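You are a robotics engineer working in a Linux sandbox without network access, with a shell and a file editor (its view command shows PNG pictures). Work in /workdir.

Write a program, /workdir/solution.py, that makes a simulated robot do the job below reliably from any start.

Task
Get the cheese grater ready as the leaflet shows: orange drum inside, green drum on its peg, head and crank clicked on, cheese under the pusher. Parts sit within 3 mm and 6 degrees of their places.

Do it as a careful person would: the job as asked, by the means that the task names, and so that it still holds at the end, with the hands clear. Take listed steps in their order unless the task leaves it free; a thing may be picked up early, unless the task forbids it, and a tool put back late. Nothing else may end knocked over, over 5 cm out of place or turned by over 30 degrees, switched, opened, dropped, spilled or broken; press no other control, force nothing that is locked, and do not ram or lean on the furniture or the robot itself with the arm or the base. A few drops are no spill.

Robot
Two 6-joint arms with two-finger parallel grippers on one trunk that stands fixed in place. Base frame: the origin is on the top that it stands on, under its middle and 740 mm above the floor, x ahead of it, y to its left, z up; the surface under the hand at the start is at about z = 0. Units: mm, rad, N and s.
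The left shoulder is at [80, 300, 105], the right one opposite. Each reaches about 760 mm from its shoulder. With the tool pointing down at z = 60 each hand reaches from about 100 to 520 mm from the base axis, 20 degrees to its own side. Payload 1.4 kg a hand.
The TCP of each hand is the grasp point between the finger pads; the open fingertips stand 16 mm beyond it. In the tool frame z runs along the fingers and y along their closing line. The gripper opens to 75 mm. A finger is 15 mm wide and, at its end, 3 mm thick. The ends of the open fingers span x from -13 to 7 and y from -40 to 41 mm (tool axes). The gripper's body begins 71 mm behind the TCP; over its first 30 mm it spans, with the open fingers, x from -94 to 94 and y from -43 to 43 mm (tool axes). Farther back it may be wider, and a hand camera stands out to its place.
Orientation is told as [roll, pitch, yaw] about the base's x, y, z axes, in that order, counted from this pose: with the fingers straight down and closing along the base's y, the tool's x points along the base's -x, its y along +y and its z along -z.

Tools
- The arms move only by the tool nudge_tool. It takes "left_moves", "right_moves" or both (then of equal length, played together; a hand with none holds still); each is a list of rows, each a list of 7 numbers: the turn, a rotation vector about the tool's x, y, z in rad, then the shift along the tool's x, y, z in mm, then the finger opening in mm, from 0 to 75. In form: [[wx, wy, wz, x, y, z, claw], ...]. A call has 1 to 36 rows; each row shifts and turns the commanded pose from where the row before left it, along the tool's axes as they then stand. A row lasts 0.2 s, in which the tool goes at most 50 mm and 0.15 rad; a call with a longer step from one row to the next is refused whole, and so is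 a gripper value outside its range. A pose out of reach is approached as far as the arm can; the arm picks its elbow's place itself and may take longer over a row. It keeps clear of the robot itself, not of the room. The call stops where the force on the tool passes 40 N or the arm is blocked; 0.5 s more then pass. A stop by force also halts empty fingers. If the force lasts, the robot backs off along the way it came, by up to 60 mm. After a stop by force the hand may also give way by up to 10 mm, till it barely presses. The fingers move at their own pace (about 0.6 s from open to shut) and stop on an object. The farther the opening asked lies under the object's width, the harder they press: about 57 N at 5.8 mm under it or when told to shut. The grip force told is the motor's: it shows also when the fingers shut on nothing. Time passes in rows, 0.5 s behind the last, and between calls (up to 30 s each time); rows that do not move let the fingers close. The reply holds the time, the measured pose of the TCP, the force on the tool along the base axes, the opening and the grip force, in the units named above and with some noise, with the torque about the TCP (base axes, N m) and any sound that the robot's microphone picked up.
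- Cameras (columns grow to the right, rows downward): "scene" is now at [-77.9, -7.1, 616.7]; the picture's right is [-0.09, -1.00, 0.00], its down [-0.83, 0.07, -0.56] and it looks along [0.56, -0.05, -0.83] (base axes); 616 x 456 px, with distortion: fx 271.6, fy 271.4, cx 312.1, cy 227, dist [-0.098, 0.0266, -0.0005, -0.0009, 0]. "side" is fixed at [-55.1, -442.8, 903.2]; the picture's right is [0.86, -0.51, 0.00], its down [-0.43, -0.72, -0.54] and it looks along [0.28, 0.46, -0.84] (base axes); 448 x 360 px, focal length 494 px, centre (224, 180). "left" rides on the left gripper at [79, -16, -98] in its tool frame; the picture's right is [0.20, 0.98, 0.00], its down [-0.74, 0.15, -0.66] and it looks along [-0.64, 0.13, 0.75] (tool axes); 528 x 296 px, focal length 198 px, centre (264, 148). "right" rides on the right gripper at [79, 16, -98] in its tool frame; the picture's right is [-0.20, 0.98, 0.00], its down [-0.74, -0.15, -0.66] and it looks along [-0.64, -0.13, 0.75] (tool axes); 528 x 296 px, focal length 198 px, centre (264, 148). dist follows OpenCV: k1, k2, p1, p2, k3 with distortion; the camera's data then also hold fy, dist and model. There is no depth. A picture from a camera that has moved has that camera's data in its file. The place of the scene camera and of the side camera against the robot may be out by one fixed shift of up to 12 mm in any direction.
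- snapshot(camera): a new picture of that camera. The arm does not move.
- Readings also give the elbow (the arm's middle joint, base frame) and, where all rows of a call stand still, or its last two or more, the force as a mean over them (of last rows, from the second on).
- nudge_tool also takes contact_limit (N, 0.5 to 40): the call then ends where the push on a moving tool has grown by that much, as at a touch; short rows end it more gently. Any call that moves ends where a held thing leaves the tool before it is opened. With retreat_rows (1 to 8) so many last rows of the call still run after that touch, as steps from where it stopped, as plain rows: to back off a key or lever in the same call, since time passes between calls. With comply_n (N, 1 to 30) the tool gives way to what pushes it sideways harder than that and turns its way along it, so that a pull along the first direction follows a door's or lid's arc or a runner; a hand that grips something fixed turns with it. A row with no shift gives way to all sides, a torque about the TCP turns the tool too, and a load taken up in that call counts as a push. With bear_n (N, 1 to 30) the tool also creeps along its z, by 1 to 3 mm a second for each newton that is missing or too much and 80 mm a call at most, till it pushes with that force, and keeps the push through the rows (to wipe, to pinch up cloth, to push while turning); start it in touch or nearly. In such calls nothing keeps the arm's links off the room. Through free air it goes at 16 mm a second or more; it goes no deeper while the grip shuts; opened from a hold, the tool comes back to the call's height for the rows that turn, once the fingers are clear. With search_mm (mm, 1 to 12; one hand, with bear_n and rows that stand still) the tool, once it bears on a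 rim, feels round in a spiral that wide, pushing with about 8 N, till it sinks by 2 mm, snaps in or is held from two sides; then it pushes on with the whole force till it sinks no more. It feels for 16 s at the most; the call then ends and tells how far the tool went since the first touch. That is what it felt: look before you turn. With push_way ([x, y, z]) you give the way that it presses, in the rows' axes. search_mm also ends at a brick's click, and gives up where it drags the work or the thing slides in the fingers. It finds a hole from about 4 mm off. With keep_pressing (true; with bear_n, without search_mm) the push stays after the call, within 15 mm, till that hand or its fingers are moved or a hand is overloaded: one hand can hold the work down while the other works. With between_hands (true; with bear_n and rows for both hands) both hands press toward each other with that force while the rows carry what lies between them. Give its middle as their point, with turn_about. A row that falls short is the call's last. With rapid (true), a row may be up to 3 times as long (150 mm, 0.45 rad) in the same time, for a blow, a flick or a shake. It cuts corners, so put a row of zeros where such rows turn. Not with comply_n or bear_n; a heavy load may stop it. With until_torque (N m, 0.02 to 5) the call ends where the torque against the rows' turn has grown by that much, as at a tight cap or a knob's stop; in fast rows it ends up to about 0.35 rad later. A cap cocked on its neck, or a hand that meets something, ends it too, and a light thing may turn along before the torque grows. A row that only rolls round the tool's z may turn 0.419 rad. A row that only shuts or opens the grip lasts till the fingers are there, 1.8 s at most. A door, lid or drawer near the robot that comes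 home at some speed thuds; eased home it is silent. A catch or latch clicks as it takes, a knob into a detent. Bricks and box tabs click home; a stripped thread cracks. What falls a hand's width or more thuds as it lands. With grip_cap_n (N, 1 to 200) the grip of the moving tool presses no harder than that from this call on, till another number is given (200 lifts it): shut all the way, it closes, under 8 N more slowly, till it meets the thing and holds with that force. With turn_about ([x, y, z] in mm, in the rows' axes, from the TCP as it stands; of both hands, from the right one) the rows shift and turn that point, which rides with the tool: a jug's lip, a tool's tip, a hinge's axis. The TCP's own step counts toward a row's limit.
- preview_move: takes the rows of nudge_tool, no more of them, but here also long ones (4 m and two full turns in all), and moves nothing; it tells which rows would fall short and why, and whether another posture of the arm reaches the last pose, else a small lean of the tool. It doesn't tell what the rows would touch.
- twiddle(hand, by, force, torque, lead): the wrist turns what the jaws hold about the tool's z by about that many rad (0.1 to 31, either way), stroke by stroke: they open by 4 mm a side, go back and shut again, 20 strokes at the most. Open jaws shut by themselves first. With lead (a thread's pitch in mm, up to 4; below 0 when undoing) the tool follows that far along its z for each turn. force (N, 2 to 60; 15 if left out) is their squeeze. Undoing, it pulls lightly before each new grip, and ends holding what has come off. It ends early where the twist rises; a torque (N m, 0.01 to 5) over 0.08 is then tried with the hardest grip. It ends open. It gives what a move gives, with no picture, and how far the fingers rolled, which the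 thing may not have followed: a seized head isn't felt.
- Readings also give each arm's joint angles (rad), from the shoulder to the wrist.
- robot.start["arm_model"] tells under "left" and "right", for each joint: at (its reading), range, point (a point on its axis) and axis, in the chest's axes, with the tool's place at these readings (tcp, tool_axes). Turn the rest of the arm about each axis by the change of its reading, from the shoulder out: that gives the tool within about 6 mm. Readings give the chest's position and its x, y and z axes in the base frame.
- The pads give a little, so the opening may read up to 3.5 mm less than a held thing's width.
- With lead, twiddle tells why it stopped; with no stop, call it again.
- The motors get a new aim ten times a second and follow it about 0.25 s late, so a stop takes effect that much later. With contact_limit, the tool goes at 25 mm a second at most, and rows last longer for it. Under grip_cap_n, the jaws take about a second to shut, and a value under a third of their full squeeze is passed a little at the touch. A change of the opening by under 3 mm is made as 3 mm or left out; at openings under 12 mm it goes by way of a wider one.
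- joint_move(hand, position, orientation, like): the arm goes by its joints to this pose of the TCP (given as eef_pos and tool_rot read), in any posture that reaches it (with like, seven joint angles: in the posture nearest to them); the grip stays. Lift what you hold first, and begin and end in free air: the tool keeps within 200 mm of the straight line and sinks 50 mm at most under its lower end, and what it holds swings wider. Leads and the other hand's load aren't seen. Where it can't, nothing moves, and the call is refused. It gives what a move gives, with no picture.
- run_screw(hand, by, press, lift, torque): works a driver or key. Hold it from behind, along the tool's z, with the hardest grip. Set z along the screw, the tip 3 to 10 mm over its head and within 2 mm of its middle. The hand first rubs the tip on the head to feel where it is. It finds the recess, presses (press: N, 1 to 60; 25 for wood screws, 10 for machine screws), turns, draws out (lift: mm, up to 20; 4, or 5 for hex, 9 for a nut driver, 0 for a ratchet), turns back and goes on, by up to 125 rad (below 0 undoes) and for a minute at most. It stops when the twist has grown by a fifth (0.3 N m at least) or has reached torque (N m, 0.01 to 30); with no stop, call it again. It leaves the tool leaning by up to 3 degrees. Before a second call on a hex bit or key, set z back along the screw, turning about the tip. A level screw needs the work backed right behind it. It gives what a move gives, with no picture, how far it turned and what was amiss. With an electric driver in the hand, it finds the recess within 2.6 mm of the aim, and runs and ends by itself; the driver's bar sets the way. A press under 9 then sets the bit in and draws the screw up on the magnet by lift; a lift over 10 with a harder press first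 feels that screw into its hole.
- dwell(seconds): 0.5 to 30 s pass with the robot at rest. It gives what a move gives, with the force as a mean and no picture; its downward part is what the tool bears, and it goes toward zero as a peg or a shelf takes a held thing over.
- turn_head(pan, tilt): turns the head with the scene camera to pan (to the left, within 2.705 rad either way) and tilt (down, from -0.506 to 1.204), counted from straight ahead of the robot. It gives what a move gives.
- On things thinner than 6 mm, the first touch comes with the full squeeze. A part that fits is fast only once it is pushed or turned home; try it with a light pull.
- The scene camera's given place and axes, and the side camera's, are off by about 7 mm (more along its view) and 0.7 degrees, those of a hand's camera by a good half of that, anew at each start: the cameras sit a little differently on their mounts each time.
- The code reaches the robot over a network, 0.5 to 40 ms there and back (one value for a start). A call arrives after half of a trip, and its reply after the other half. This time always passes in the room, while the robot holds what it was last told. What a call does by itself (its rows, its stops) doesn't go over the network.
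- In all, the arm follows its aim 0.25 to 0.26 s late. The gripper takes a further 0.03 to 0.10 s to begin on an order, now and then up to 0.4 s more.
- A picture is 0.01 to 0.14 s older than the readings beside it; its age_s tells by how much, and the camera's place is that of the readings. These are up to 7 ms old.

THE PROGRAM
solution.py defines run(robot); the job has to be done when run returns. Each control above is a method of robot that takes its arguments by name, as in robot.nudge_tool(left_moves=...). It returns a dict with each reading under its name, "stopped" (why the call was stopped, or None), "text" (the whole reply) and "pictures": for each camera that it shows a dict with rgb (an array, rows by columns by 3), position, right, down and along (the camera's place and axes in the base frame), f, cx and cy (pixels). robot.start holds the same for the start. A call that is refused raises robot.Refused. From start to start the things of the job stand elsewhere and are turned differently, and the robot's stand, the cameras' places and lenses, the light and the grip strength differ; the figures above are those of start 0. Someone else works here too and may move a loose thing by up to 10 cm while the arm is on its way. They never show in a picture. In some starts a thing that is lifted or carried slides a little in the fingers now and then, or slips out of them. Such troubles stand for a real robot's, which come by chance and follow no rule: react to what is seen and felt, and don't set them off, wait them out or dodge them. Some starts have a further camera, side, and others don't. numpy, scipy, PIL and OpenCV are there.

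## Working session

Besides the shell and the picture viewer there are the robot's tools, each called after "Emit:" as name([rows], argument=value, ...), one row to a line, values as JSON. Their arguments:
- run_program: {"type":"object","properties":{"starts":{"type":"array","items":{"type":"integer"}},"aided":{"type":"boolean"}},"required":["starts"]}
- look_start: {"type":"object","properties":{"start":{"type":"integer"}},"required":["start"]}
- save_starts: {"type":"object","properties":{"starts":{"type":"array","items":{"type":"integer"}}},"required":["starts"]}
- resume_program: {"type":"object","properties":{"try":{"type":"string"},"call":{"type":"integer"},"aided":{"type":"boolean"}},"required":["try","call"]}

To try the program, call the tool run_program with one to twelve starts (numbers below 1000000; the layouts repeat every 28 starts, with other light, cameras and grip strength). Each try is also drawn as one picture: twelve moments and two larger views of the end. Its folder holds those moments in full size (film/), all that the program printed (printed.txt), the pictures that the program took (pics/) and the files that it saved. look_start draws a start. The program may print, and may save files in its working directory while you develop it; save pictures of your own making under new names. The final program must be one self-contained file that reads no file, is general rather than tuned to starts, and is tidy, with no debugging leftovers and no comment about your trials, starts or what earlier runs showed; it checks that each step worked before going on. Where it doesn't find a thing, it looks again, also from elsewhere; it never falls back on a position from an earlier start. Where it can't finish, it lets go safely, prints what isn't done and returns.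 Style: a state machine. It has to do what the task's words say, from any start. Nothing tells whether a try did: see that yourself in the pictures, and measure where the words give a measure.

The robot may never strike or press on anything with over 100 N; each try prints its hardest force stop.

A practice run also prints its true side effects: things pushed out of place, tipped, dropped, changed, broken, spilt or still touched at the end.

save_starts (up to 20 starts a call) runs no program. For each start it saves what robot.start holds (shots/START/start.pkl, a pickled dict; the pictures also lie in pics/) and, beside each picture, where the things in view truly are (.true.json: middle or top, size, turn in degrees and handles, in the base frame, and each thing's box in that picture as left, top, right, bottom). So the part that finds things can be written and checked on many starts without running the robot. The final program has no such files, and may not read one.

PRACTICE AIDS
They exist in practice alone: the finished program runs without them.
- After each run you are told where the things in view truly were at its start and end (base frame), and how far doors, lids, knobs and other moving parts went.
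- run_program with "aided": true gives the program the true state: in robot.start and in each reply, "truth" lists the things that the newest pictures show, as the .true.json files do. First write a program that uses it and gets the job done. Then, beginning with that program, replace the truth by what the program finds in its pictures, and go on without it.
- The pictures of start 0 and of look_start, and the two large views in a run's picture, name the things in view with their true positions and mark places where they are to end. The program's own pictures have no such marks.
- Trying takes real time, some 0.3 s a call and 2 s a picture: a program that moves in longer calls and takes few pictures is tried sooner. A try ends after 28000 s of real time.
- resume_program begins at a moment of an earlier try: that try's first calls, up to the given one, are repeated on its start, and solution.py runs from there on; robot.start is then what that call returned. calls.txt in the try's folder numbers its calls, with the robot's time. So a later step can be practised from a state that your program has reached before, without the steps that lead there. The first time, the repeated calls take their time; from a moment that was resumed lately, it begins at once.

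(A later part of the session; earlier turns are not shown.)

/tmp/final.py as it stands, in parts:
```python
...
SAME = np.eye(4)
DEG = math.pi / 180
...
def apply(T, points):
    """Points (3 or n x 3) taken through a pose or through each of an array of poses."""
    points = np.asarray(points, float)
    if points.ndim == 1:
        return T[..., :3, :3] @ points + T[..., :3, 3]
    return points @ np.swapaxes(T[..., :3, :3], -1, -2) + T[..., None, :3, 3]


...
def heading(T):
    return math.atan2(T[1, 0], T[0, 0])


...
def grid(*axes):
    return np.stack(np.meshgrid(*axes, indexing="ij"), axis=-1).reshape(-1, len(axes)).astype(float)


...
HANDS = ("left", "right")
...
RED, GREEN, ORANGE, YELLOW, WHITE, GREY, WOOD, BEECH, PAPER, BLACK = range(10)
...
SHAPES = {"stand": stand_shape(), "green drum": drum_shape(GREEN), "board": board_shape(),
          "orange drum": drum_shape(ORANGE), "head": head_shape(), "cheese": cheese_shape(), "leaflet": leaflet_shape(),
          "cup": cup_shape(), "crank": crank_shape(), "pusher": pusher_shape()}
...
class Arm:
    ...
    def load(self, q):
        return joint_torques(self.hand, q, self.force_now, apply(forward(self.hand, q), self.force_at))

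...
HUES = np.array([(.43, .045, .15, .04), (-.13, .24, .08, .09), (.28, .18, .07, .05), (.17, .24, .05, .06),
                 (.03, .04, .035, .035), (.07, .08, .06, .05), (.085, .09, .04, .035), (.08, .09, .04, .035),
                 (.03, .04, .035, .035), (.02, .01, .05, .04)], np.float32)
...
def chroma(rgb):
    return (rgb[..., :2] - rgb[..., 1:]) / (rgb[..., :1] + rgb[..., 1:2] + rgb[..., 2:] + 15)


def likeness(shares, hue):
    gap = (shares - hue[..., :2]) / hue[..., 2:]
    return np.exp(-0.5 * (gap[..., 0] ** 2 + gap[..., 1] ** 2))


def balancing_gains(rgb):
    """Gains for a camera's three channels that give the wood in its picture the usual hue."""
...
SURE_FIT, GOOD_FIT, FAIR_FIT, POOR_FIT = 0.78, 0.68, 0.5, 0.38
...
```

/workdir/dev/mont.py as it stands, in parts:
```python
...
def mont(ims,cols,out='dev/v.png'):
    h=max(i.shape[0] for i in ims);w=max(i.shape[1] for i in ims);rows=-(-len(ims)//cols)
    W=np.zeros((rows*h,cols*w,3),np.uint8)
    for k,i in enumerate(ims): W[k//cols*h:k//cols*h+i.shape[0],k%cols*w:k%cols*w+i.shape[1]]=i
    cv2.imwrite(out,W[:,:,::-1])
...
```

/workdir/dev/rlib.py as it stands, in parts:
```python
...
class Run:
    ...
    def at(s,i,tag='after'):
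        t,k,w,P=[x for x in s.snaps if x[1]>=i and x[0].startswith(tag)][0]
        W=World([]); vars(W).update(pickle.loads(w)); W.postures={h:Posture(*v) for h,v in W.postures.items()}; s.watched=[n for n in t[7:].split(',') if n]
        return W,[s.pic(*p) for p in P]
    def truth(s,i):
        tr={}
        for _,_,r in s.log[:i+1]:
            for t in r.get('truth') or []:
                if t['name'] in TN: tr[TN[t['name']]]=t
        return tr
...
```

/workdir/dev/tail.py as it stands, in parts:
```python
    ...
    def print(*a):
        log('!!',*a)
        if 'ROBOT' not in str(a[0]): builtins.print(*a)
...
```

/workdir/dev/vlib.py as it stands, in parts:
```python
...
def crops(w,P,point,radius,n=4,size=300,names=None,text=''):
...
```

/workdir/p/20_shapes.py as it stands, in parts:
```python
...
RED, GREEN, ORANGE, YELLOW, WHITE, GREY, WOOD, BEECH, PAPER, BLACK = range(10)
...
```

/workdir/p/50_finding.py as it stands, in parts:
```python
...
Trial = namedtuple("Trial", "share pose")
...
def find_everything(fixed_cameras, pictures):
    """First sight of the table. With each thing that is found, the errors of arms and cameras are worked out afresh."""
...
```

```bash
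cd /workdir/dev; cat plib.py; cat > nf.py <<'E'
from rlib import *
import time, plib
G=find_everything.__globals__
def trial(run,start,names):
    R=Run(run,start); w,P=R.at(20); tr=R.truth(33)
    tp=G['try_poses']
    def tp2(world,pictures,name,guesses):
        if name not in names: return tp(world,pictures,name,guesses)
        best=Trial(-1,SAME)
        print(' lot',name,'true',tr[name]['centre'],tr[name]['yaw'],tr[name]['tilt'])
        for T in guesses:
            t=tp(world,pictures,name,[T]); c=SHAPES[name].mesh.centre
            print('   ',apply(T,c).round(),round(heading(T)/DEG),round(T[2,2],1),'->',round(t.share,2),apply(t.pose,c).round(),round(heading(t.pose)/DEG))
            best=max(best,t,key=attrgetter('share'))
            if t.share>SURE_FIT: break
        return best
    G['try_poses']=tp2
    w=find_everything([p.camera for p in P if p.camera not in HANDS],P)
    G['try_poses']=tp
    print(run,start,'missing',SHAPES.keys()-w.local.keys())
    return w,P,tr
if __name__=='__main__':
    w,P,tr=trial(sys.argv[1],sys.argv[2],sys.argv[3].split(','))
    ims=[]
    for n in sys.argv[3].split(','): ims+=crops(w,P,tr[n]['centre'],min(SHAPES[n].mesh.radius*1.5,200),5)
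    if ims: mont(ims,5,'/workdir/dev/v.png')
E
OMP_NUM_THREADS=1 python3 nf.py 38 147 cup,pusher
```

```text
import pickle,glob,sys,time,json,os
for _f in sorted(glob.glob('/workdir/p/[0-8]*.py')): exec(compile(open(_f).read(),_f,'exec'))
from mont import mont,lab
np.set_printoptions(precision=2,suppress=True,linewidth=170)
 lot cup true [372.0, -53.0, 41.0] -13.0 0
    [ 102. -172.   56.] 3 1.0 -> 0.14 [ 102. -173.   58.] 3
    [54. 82. 40.] -30 0.1 -> 0.11 [57. 82. 41.] -27
    [ 12. 112.  29.] 0 -1.0 -> 0.17 [ 10. 114.  28.] 0
    [84. 64. 40.] 135 0.1 -> 0.18 [88. 68. 39.] 141
    [180. -38.  59.] 0 -1.0 -> 0.11 [179. -37.  61.] 0
    [192. -56.  52.] -30 0.1 -> 0.09 [193. -58.  55.] -27
    [ 12. 112.  29.] 0 1.0 -> 0.18 [ 12. 113.  27.] 0
    [168. -50.  70.] -15 0.1 -> 0.13 [171. -47.  71.] -17
    [12. 94. 40.] 0 0.1 -> 0.11 [14. 95. 42.] -1
    [ 12. 100.  40.] -75 0.1 -> 0.11 [ 13. 102.  39.] -78
    [84. 58. 70.] 30 0.1 -> 0.15 [87. 58. 73.] 32
 lot cup true [372.0, -53.0, 41.0] -13.0 0
    [88. 68. 39.] 141 0.2 -> 0.19 [89. 69. 39.] 143
 lot cup true [372.0, -53.0, 41.0] -13.0 0
    [168. -56.  70.] -45 0.1 -> 0.12 [168. -53.  65.] -47
    [192. -32.  52.] -135 0.1 -> 0.1 [192. -31.  53.] -134
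    [  12. -374.   70.] 165 0.1 -> 0.22 [  10. -375.   66.] 165
    [186. -56.  52.] 15 0.1 -> 0.09 [189. -58.  51.] 17
    [186. -38.  70.] -60 0.1 -> 0.11 [185. -38.  72.] -65
    [ 36. 106.  41.] 0 -1.0 -> 0.14 [ 40. 109.  41.] 0
    [78. 64. 40.] 30 0.1 -> 0.17 [81. 65. 34.] 36
    [ 12. 106.  40.] 165 0.1 -> 0.08 [ 12. 105.  42.] 166
    [72. 58. 40.] -60 0.1 -> 0.15 [74. 60. 41.] -65
    [72. 88. 40.] 90 0.1 -> 0.21 [76. 89. 43.] 90
 lot cup true [372.0, -53.0, 41.0] -13.0 0
    [  10. -375.   66.] 165 0.0 -> 0.27 [  10. -374.   64.] 162
 lot cup true [372.0, -53.0, 41.0] -13.0 0
    [  10. -374.   64.] 162 -0.1 -> 0.24 [  10. -374.   64.] 161
    [ 102. -172.   56.] 3 1.0 -> 0.14 [ 102. -173.   58.] 3
    [78. 70. 58.] -135 0.7 -> 0.18 [74. 66. 60.] -133
    [36. 94. 46.] 90 0.7 -> 0.16 [41. 96. 50.] 89
    [78. 58. 46.] 45 0.7 -> 0.18 [76. 60. 46.] 44
    [174. -38.  58.] 90 0.7 -> 0.11 [172. -36.  57.] 91
    [54. 94. 46.] -120 0.7 -> 0.16 [57. 90. 47.] -124
    [78. 58. 76.] 45 0.7 -> 0.17 [80. 59. 77.] 41
 lot cup true [372.0, -53.0, 41.0] -13.0 0
    [  10. -374.   64.] 161 -0.1 -> 0.23 [  10. -373.   64.] 161
 lot cup true [372.0, -53.0, 41.0] -13.0 0
    [   0. -374.   46.] 30 0.7 -> 0.2 [  -1. -378.   43.] 27
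    [180. -74.  58.] 180 0.7 -> 0.09 [182. -67.  49.] 178
    [102.  52.  46.] -120 0.7 -> 0.18 [97. 49. 42.] -117
    [174. -50.  58.] 135 0.7 -> 0.11 [174. -48.  54.] 131
    [450. 106.  58.] 180 0.7 -> 0.11 [449. 104.  58.] 179
    [372. -20.  76.] 105 0.7 -> 0.19 [372. -20.  80.] 105
 lot cup true [372.0, -53.0, 41.0] -13.0 0
    [  -1. -378.   43.] 27 0.7 -> 0.22 [  -1. -379.   43.] 24
 lot pusher true [246.0, 46.0, 44.0] 3.0 0
    [151. 120. 166.] 73 1.0 -> 0.19 [152. 119. 165.] 74
    [ 18. 100.  36.] -120 0.1 -> 0.13 [ 21. 105.  36.] -117
    [ 18. 106.  33.] -30 0.1 -> 0.1 [ 20. 108.  33.] -29
    [78. 64. 24.] -150 0.1 -> 0.13 [84. 64. 23.] -171
    [ 18. 100.  36.] -150 0.1 -> 0.14 [ 22. 103.  35.] -148
    [84. 64. 21.] 120 0.1 -> 0.16 [85. 65. 23.] 119
    [  6. 106.  33.] -90 0.1 -> 0.11 [  6. 109.  34.] -89
    [  6. 106.  33.] -60 0.1 -> 0.1 [  7. 110.  31.] -61
    [  6. 100.  36.] 165 0.1 -> 0.08 [  4. 100.  39.] 171
    [84. 58. 21.] -60 0.1 -> 0.16 [87. 61. 20.] -61
    [72. 70. 54.] -150 0.1 -> 0.15 [73. 71. 54.] -159
    [204. -38.  54.] -135 0.1 -> 0.1 [202. -39.  54.] -154
    [84. 64. 24.] 45 0.1 -> 0.15 [87. 65. 25.] 29
 lot pusher true [246.0, 46.0, 44.0] 3.0 0
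    [152. 119. 165.] 74 1.0 -> 0.17 [153. 117. 165.] 75
    [152. 119. 165.] 164 1.0 -> 0.16 [154. 117. 165.] 165
 lot pusher true [246.0, 46.0, 44.0] 3.0 0
    [78. 64. 51.] -45 0.1 -> 0.12 [81. 65. 51.] -45
    [450. 118.  54.] -15 0.1 -> 0.16 [451. 117.  56.] 25
    [84. 64. 51.] 120 0.1 -> 0.12 [84. 62. 50.] 119
    [192. -32.  54.] -105 0.1 -> 0.11 [193. -34.  55.] -155
    [66. 76. 24.] -120 0.1 -> 0.16 [70. 77. 27.] -116
    [84. 64. 21.] -30 0.1 -> 0.14 [89. 65. 20.] -30
    [18. 94. 32.] 165 1.0 -> 0.18 [18. 96. 33.] 165
    [  6. 100.  33.] 90 0.1 -> 0.12 [  6. 101.  33.] 90
    [ 18. 100.  33.] 0 0.1 -> 0.15 [ 20. 102.  34.] 0
    [24. 94. 32.] 45 1.0 -> 0.11 [ 27. 100.  33.] 44
    [  6. 100.  36.] -15 0.1 -> 0.1 [  7. 104.  36.] -2
    [450. 124.  54.] -45 0.1 -> 0.16 [449. 125.  56.] -47
 lot pusher true [246.0, 46.0, 44.0] 3.0 0
    [18. 96. 33.] 165 1.0 -> 0.13 [ 21. 103.  34.] 166
    [18. 96. 33.] -105 1.0 -> 0.19 [ 21. 102.  34.] -103
 lot pusher true [246.0, 46.0, 44.0] 3.0 0
    [152. 119. 165.] 74 1.0 -> 0.17 [153. 117. 165.] 75
    [151. 120. 166.] 73 1.0 -> 0.18 [152. 118. 165.] 75
    [ 12. 100.  35.] 75 0.7 -> 0.19 [ 11. 101.  37.] 76
    [42. 88. 35.] 60 0.7 -> 0.1 [47. 96. 37.] 61
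    [198. -38.  47.] 90 0.7 -> 0.11 [200. -36.  44.] 91
    [ 12. 100.  35.] 90 0.7 -> 0.11 [ 12. 100.  34.] 90
    [42. 88. 35.] 60 0.7 -> 0.14 [44. 90. 33.] 60
    [174. -38.  47.] -90 0.7 -> 0.12 [174. -35.  44.] -92
    [204. -44.  47.] 120 0.7 -> 0.15 [206. -48.  48.] 121
    [204. -50.  47.] 60 0.7 -> 0.11 [206. -51.  48.] 60
 lot pusher true [246.0, 46.0, 44.0] 3.0 0
    [ 11. 101.  37.] 76 0.7 -> 0.2 [ 10. 102.  39.] 76
    [ 11. 101.  37.] 168 0.7 -> 0.15 [ 11. 102.  39.] 169
 lot pusher true [246.0, 46.0, 44.0] 3.0 0
    [54. 76. 65.] -120 0.7 -> 0.15 [60. 81. 73.] -120
    [186. -44.  47.] -60 0.7 -> 0.11 [185. -45.  46.] -59
    [ 336. -140.   65.] 105 0.7 -> 0.17 [ 339. -141.   69.] 104
    [60. 70. 47.] 45 0.7 -> 0.07 [62. 75. 47.] 44
    [42. 76. 65.] 75 0.7 -> 0.09 [40. 75. 69.] 76
    [30. 88. 35.] 30 0.7 -> 0.07 [32. 90. 35.] 29
    [84. 52. 35.] 30 0.7 -> 0.14 [88. 56. 37.] 28
    [450. 118.  47.] 180 0.7 -> 0.13 [450. 119.  53.] 179
 lot pusher true [246.0, 46.0, 44.0] 3.0 0
    [ 339. -141.   69.] 104 0.7 -> 0.19 [ 340. -142.   70.] 104
    [ 339. -141.   69.] -166 0.7 -> 0.18 [ 341. -143.   68.] -165
38 147 missing {'pusher', 'cup'}
```

View /workdir/dev/v.png

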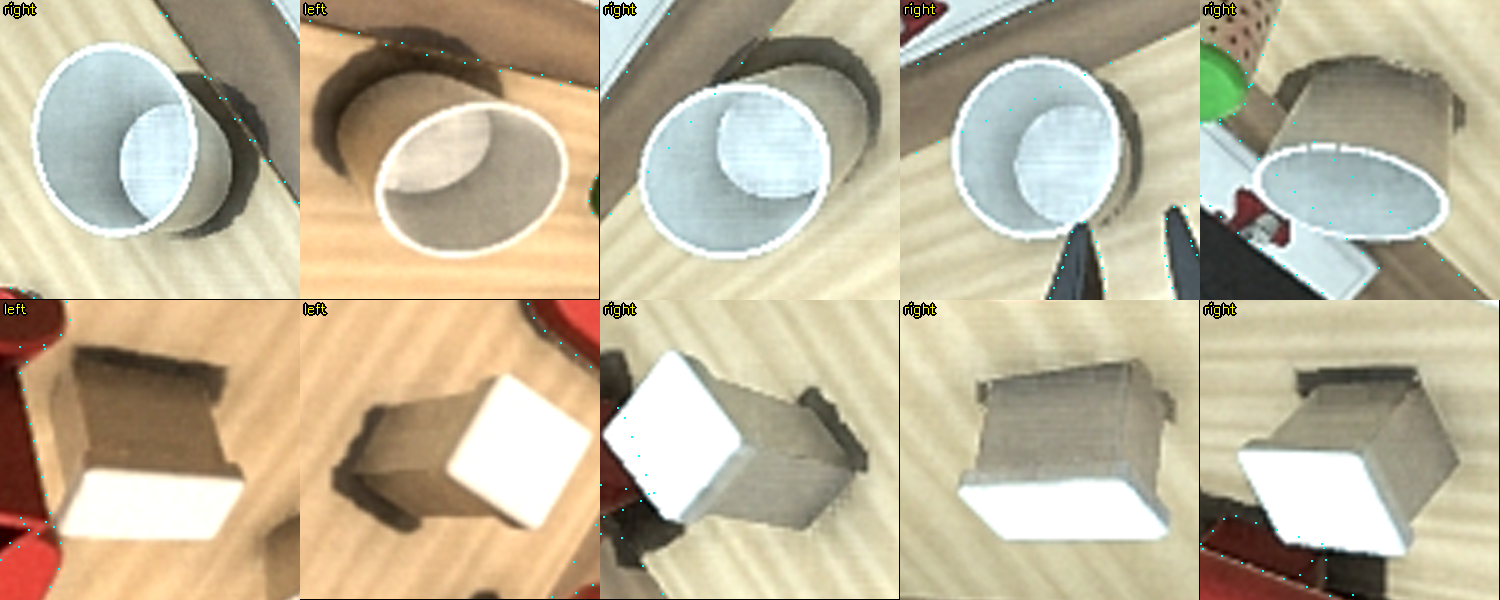

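```bash
cd /workdir/dev; cat > wb0.py <<'E'
from rlib import *
out={}
for d in sorted(glob.glob('/workdir/runs/0[23]*_start*')):
    s=int(d.split('start')[1])
    if s in out or not os.path.exists(d+'/log.pkl'): continue
    try:
        log,_=pickle.load(open(d+'/log.pkl','rb'))
        if log[0][2]['clock']>1: continue
        out[s]=[{c:x['rgb'] for c,x in r['pictures'].items()} for _,_,r in log[:36] if r.get('pictures')]
    except Exception as e: pass
pickle.dump(out,open('starts_rgb.pkl','wb'))
print(len(out))
for s,L in out.items():
    for c,x in L[0].items():
        rgb=np.float32(cv2.imdecode(x,1)).reshape(-1,3); g=balancing_gains(rgb)
        share=((likeness(chroma(rgb),HUES[WOOD])>.35)&(rgb.sum(1)>150)).mean()
        g2=g*balancing_gains(rgb*g)
        if share<.09 or abs(g2/g-1).max()>.02 or s in (140,143,147): print(s,c,round(float(share),3),g,g2)
E
OMP_NUM_THREADS=1 python3 wb0.py
```

```text
127
20 left 0.517 [0.98 0.98 1.07] [0.93 1.   1.15]
18 side 0.265 [1.1  0.98 0.88] [1.12 0.98 0.86]
24 side 0.083 [1.02 0.98 0.98] [1.02 0.98 0.98]
55 side 0.067 [0.98 1.01 1.02] [0.98 1.01 1.02]
60 side 0.433 [1.04 0.99 0.96] [1.05 1.   0.93]
107 side 0.242 [1.1  0.98 0.89] [1.13 0.97 0.86]
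113 scene 0.078 [1.06 1.   0.91] [1.06 1.   0.9 ]
113 side 0.353 [1.06 1.01 0.91] [1.08 1.01 0.88]
123 side 0.338 [1.08 1.   0.89] [1.09 1.   0.87]
140 scene 0.274 [0.99 1.01 1.01] [0.99 1.01 1.01]
140 right 0.449 [0.98 1.02 1.01] [0.98 1.02 1.02]
140 left 0.266 [1.08 0.98 0.9 ] [1.08 0.98 0.9 ]
140 side 0.505 [1.04 1.01 0.93] [1.04 1.01 0.93]
143 scene 0.302 [0.98 1.   1.04] [0.98 1.   1.04]
143 right 0.457 [1.02 0.99 0.98] [1.02 0.99 0.98]
143 left 0.382 [1.01 0.99 1.  ] [1.01 0.99 1.  ]
143 side 0.5 [1.02 1.   0.96] [1.03 1.01 0.96]
147 scene 0.233 [1.05 0.99 0.92] [1.05 0.99 0.92]
147 right 0.003 [1. 1. 1.] [1. 1. 1.]
147 left 0.309 [1.04 1.   0.93] [1.04 1.   0.92]
147 side 0.277 [1.03 1.   0.96] [1.03 1.   0.96]
```

```bash
cd /workdir/dev; grep -n "WOOD" ../p/20_shapes.py | head -3; cat > wb1.py <<'E'
from rlib import *
out=pickle.load(open('starts_rgb.pkl','rb'))
def bg(rgb):
    rgb=np.float32(rgb[::4,::4]).reshape(-1,3)
    def fitness(gains):
        shares=chroma(rgb*gains)
        return (likeness(shares,HUES[WOOD])*(rgb.sum(1)>150)).mean()*likeness(shares,HUES[WHITE]).mean()
    steps=np.linspace(-.3,.3,13)
    gains=max(np.exp(grid(steps,[0],steps)),key=fitness)
    for _ in range(2):
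        wood=rgb[(likeness(chroma(rgb*gains),HUES[WOOD])>.35)&(rgb.sum(1)>150)]
        if len(wood)>len(rgb)/20: gains=(0.427, 0.334, 0.239) / np.median(wood / wood.sum(1, keepdims=True), axis=0)
    return np.float32(gains)
D=[];t0=time.time();A=[]
for s,L in out.items():
    for c,x in L[0].items():
        rgb=cv2.imdecode(x,1); g=balancing_gains(rgb); g2=bg(rgb); D.append(abs(g2/g-1).max()); A.append(g2)
        if D[-1]>.03: print(s,c,g,g2)
print(np.percentile(D,[50,90,99]),(time.time()-t0)/len(D),np.percentile(A,[0,1,50,99,100],axis=0))
ims=[]
for s,c in ((147,'right'),(20,'left'),(140,'left'),(143,'right')):
    rgb=cv2.imdecode(out[s][0][c],1)
    for g in (np.ones(3),balancing_gains(rgb),bg(rgb)): ims.append(lab(np.uint8(np.clip(rgb*g,0,255)),f'{s} {c} {g}'))
mont(ims,3,'/workdir/dev/v.png')
E
OMP_NUM_THREADS=1 python3 wb1.py
```

```text
3:RED, GREEN, ORANGE, YELLOW, WHITE, GREY, WOOD, BEECH, PAPER, BLACK = range(10)
3 scene [1.02 0.99 0.97] [1.29 0.98 0.73]
20 left [0.98 0.98 1.07] [0.93 1.   1.16]
9 scene [1.   1.   1.01] [1.22 0.98 0.77]
1 scene [1.03 1.01 0.94] [1.3  0.99 0.71]
11 scene [1.05 0.98 0.95] [1.31 0.97 0.73]
4 scene [0.98 1.   1.04] [1.25 0.98 0.76]
21 scene [0.99 1.01 1.  ] [1.23 0.99 0.76]
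22 scene [1.02 1.01 0.96] [1.29 0.99 0.72]
24 side [1.02 0.98 0.98] [1.3  0.97 0.73]
25 scene [1.03 1.   0.95] [1.25 0.99 0.75]
27 scene [0.99 1.   1.02] [1.21 0.99 0.78]
30 scene [0.97 1.01 1.04] [1.18 1.   0.79]
30 side [0.99 1.   1.02] [1.19 0.99 0.79]
32 scene [1.   0.99 1.02] [1.27 0.97 0.75]
35 side [1.   1.01 1.  ] [1.21 0.99 0.77]
38 scene [0.99 1.   1.02] [1.24 0.99 0.75]
41 scene [0.96 1.01 1.08] [1.17 0.98 0.81]
51 scene [0.98 1.01 1.03] [1.23 0.98 0.77]
55 side [0.98 1.01 1.02] [1.24 0.99 0.75]
29 scene [1.04 1.   0.93] [1.3  0.99 0.72]
34 scene [1.02 1.01 0.95] [1.27 1.   0.73]
39 scene [0.99 1.02 1.  ] [1.22 1.   0.76]
40 scene [0.95 1.03 1.06] [1.2  1.   0.77]
45 scene [0.99 1.01 1.01] [1.24 0.99 0.75]
47 side [0.97 1.01 1.05] [1.17 0.99 0.81]
48 scene [0.97 1.   1.05] [1.19 0.99 0.79]
44 side [0.97 1.01 1.05] [1.18 0.99 0.8 ]
52 scene [0.98 1.01 1.04] [1.23 0.99 0.76]
53 scene [0.93 1.04 1.09] [1.17 1.02 0.78]
54 scene [0.98 1.   1.03] [1.22 0.98 0.78]
56 scene [0.99 1.   1.02] [1.25 0.99 0.75]
63 scene [0.98 1.01 1.03] [1.18 0.99 0.79]
57 scene [0.98 1.01 1.03] [1.24 0.99 0.75]
58 scene [0.94 1.02 1.08] [1.21 0.99 0.77]
59 scene [1.02 1.   0.97] [1.2  0.99 0.78]
60 side [1.04 0.99 0.96] [1.07 0.99 0.89]
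62 scene [1.02 0.99 0.98] [1.25 0.97 0.76]
77 scene [1.01 0.99 1.  ] [1.27 0.98 0.74]
79 scene [1.01 0.99 1.01] [1.21 0.98 0.78]
93 scene [1.01 1.   0.99] [1.26 0.99 0.74]
100 scene [1.02 1.   0.96] [1.3  0.99 0.71]
104 scene [1.04 1.   0.94] [1.24 0.99 0.75]
96 scene [1.05 0.99 0.94] [1.27 0.98 0.74]
97 side [1.   1.01 0.99] [1.2  0.99 0.78]
98 scene [0.98 1.01 1.02] [1.24 0.99 0.75]
98 side [1.05 0.99 0.94] [1.31 0.98 0.72]
105 scene [0.97 1.01 1.04] [1.18 0.99 0.79]
105 side [0.97 1.01 1.03] [1.17 0.99 0.81]
106 scene [1.01 1.   0.99] [1.21 0.98 0.78]
106 side [0.99 1.   1.01] [1.17 0.98 0.81]
110 scene [0.95 1.01 1.09] [1.16 0.98 0.82]
112 scene [1.   1.01 0.98] [1.23 1.   0.75]
113 scene [1.06 1.   0.91] [1.3  0.99 0.71]
113 side [1.06 1.01 0.91] [1.09 1.01 0.87]
114 scene [1.05 1.   0.93] [1.33 0.99 0.7 ]
118 scene [1.03 1.   0.96] [1.29 0.98 0.72]
119 side [1.06 0.98 0.93] [1.27 0.96 0.76]
120 scene [0.99 1.   1.02] [1.22 0.98 0.78]
124 scene [1.   1.01 0.99] [1.23 1.   0.75]
126 scene [0.99 1.   1.03] [1.06 0.99 0.9 ]
127 scene [0.98 1.   1.04] [1.18 0.97 0.81]
128 side [1.04 1.   0.94] [1.24 0.99 0.75]
132 scene [0.96 1.02 1.06] [1.23 0.99 0.76]
134 side [1.01 1.   0.98] [1.22 0.98 0.77]
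137 scene [1. 1. 1.] [1.26 0.98 0.74]
144 scene [1.03 1.   0.96] [1.25 0.99 0.74]
146 side [0.99 1.01 1.01] [1.21 0.99 0.78]
147 scene [1.05 0.99 0.92] [1.28 0.98 0.73]
147 right [1. 1. 1.] [1.17 0.97 0.82]
[0.   0.22 0.27] 0.11367299519185944 [[0.93 0.96 0.7 ]
 [0.95 0.97 0.72]
 [1.01 1.   0.98]
 [1.3  1.02 1.08]
 [1.33 1.03 1.16]]
```

View /workdir/dev/v.png

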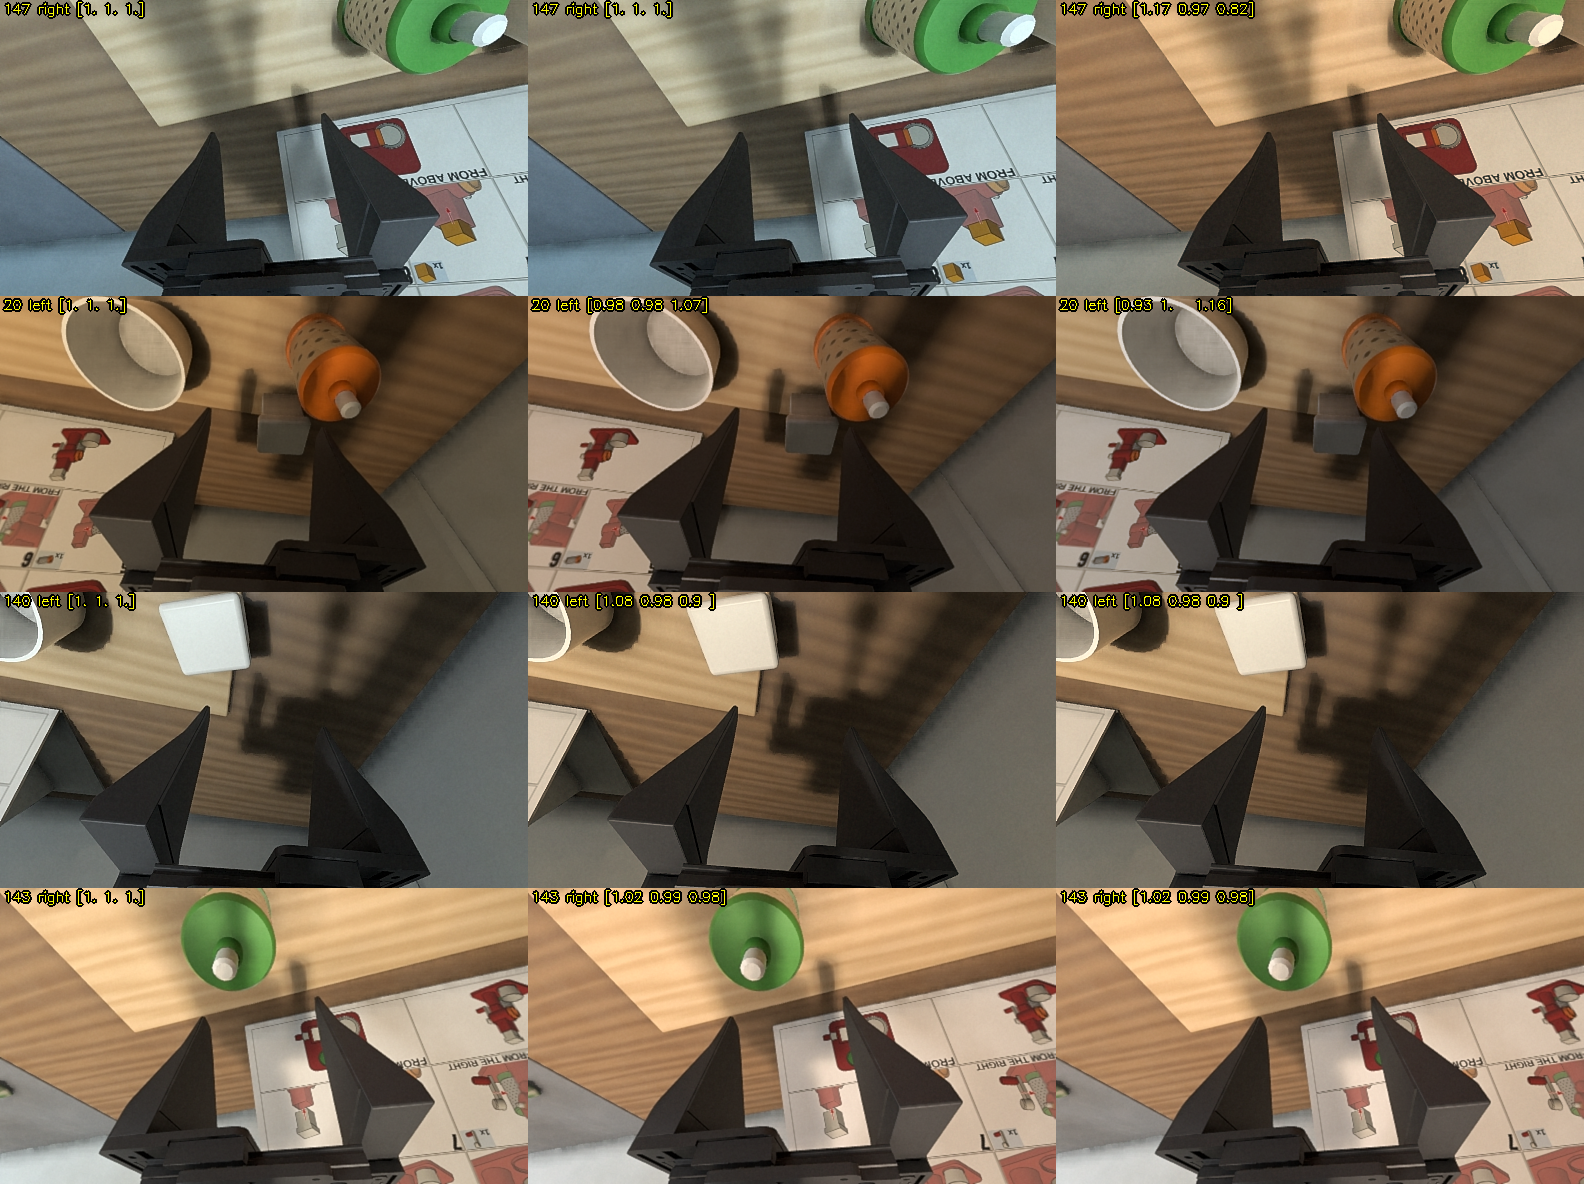

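```bash
cd /workdir/dev; cat > wb1.py <<'E'
from rlib import *
out=pickle.load(open('starts_rgb.pkl','rb'))
def bg(rgb,first=False):
    rgb=np.float32(rgb).reshape(-1,3)[::5]
    shares=rgb[rgb.sum(1)>90]; shares=shares/shares.sum(1,keepdims=True)
    gains=GR/np.median(shares[shares[:,0]<=np.percentile(shares[:,0],25)],axis=0)
    if first: return gains
    for _ in range(2):
        wood=rgb[(likeness(chroma(rgb*gains),HUES[WOOD])>.35)&(rgb.sum(1)>150)]
        if len(wood)>len(rgb)/20: gains=(0.427, 0.334, 0.239) / np.median(wood / wood.sum(1, keepdims=True), axis=0)
    return np.float32(gains)
GR=np.array([.35,.337,.313])
D=[];t0=time.time();A={}
np.set_printoptions(precision=3)
for s,L in out.items():
    for c,x in L[0].items():
        rgb=cv2.imdecode(x,1); g=balancing_gains(rgb); g2=bg(rgb); D.append(abs(g2/g-1).max()); A.setdefault(c,[]).append(GR*g2/bg(rgb,True))
        if D[-1]>.03: print(s,c,g,g2,bg(rgb,True))
        for cast in ((1.2,1,.8),(.8,1,1.2),(1,1.1,1)):
            g3=bg(np.clip(rgb*cast,0,255))*cast; e=g3/g2; e=abs(e/e.mean()-1).max()
            if e>.04: print('   cast',s,c,cast,round(float(e),2))
print(np.percentile(D,[50,90,99]))
for c in A: print(c,np.percentile(A[c],[0,50,100],axis=0).T)
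E
OMP_NUM_THREADS=1 python3 wb1.py
```

```text
20 left [0.976 0.985 1.073] [0.926 1.002 1.158] [0.921 0.983 1.128]
68 scene [1.081 1.002 0.879] [0.9   1.041 1.165] [0.904 1.011 1.121]
113 side [1.059 1.005 0.908] [1.086 1.006 0.871] [1.045 1.011 0.945]
   cast 117 right (1.2, 1, 0.8) 0.21
147 right [1. 1. 1.] [1.17  0.966 0.824] [1.231 0.982 0.861]
[0.001 0.004 0.029]
scene [[0.32  0.342 0.366]
 [0.335 0.34  0.347]
 [0.293 0.32  0.351]]
right [[0.331 0.35  0.371]
 [0.33  0.335 0.34 ]
 [0.294 0.308 0.329]]
left [[0.335 0.352 0.363]
 [0.331 0.338 0.344]
 [0.296 0.31  0.334]]
side [[0.327 0.354 0.37 ]
 [0.333 0.338 0.343]
 [0.287 0.305 0.338]]
```

```bash
cd /workdir/dev; cat >> wb1.py <<'E'
ims=[]
for s,c in ((68,'scene'),(117,'right'),(113,'side')):
    rgb=cv2.imdecode(out[s][0][c],1)
    for g in (np.ones(3),balancing_gains(rgb),bg(rgb)): ims.append(lab(np.uint8(np.clip(rgb*g,0,255)),f'{s} {c} {g}'))
mont(ims,3,'/workdir/dev/v.png')
E
sed -i 's/^for s,L in out.items():/for s,L in list(out.items())[:2]:/' wb1.py; OMP_NUM_THREADS=1 python3 wb1.py >/dev/null
```

```text
(no output)
```

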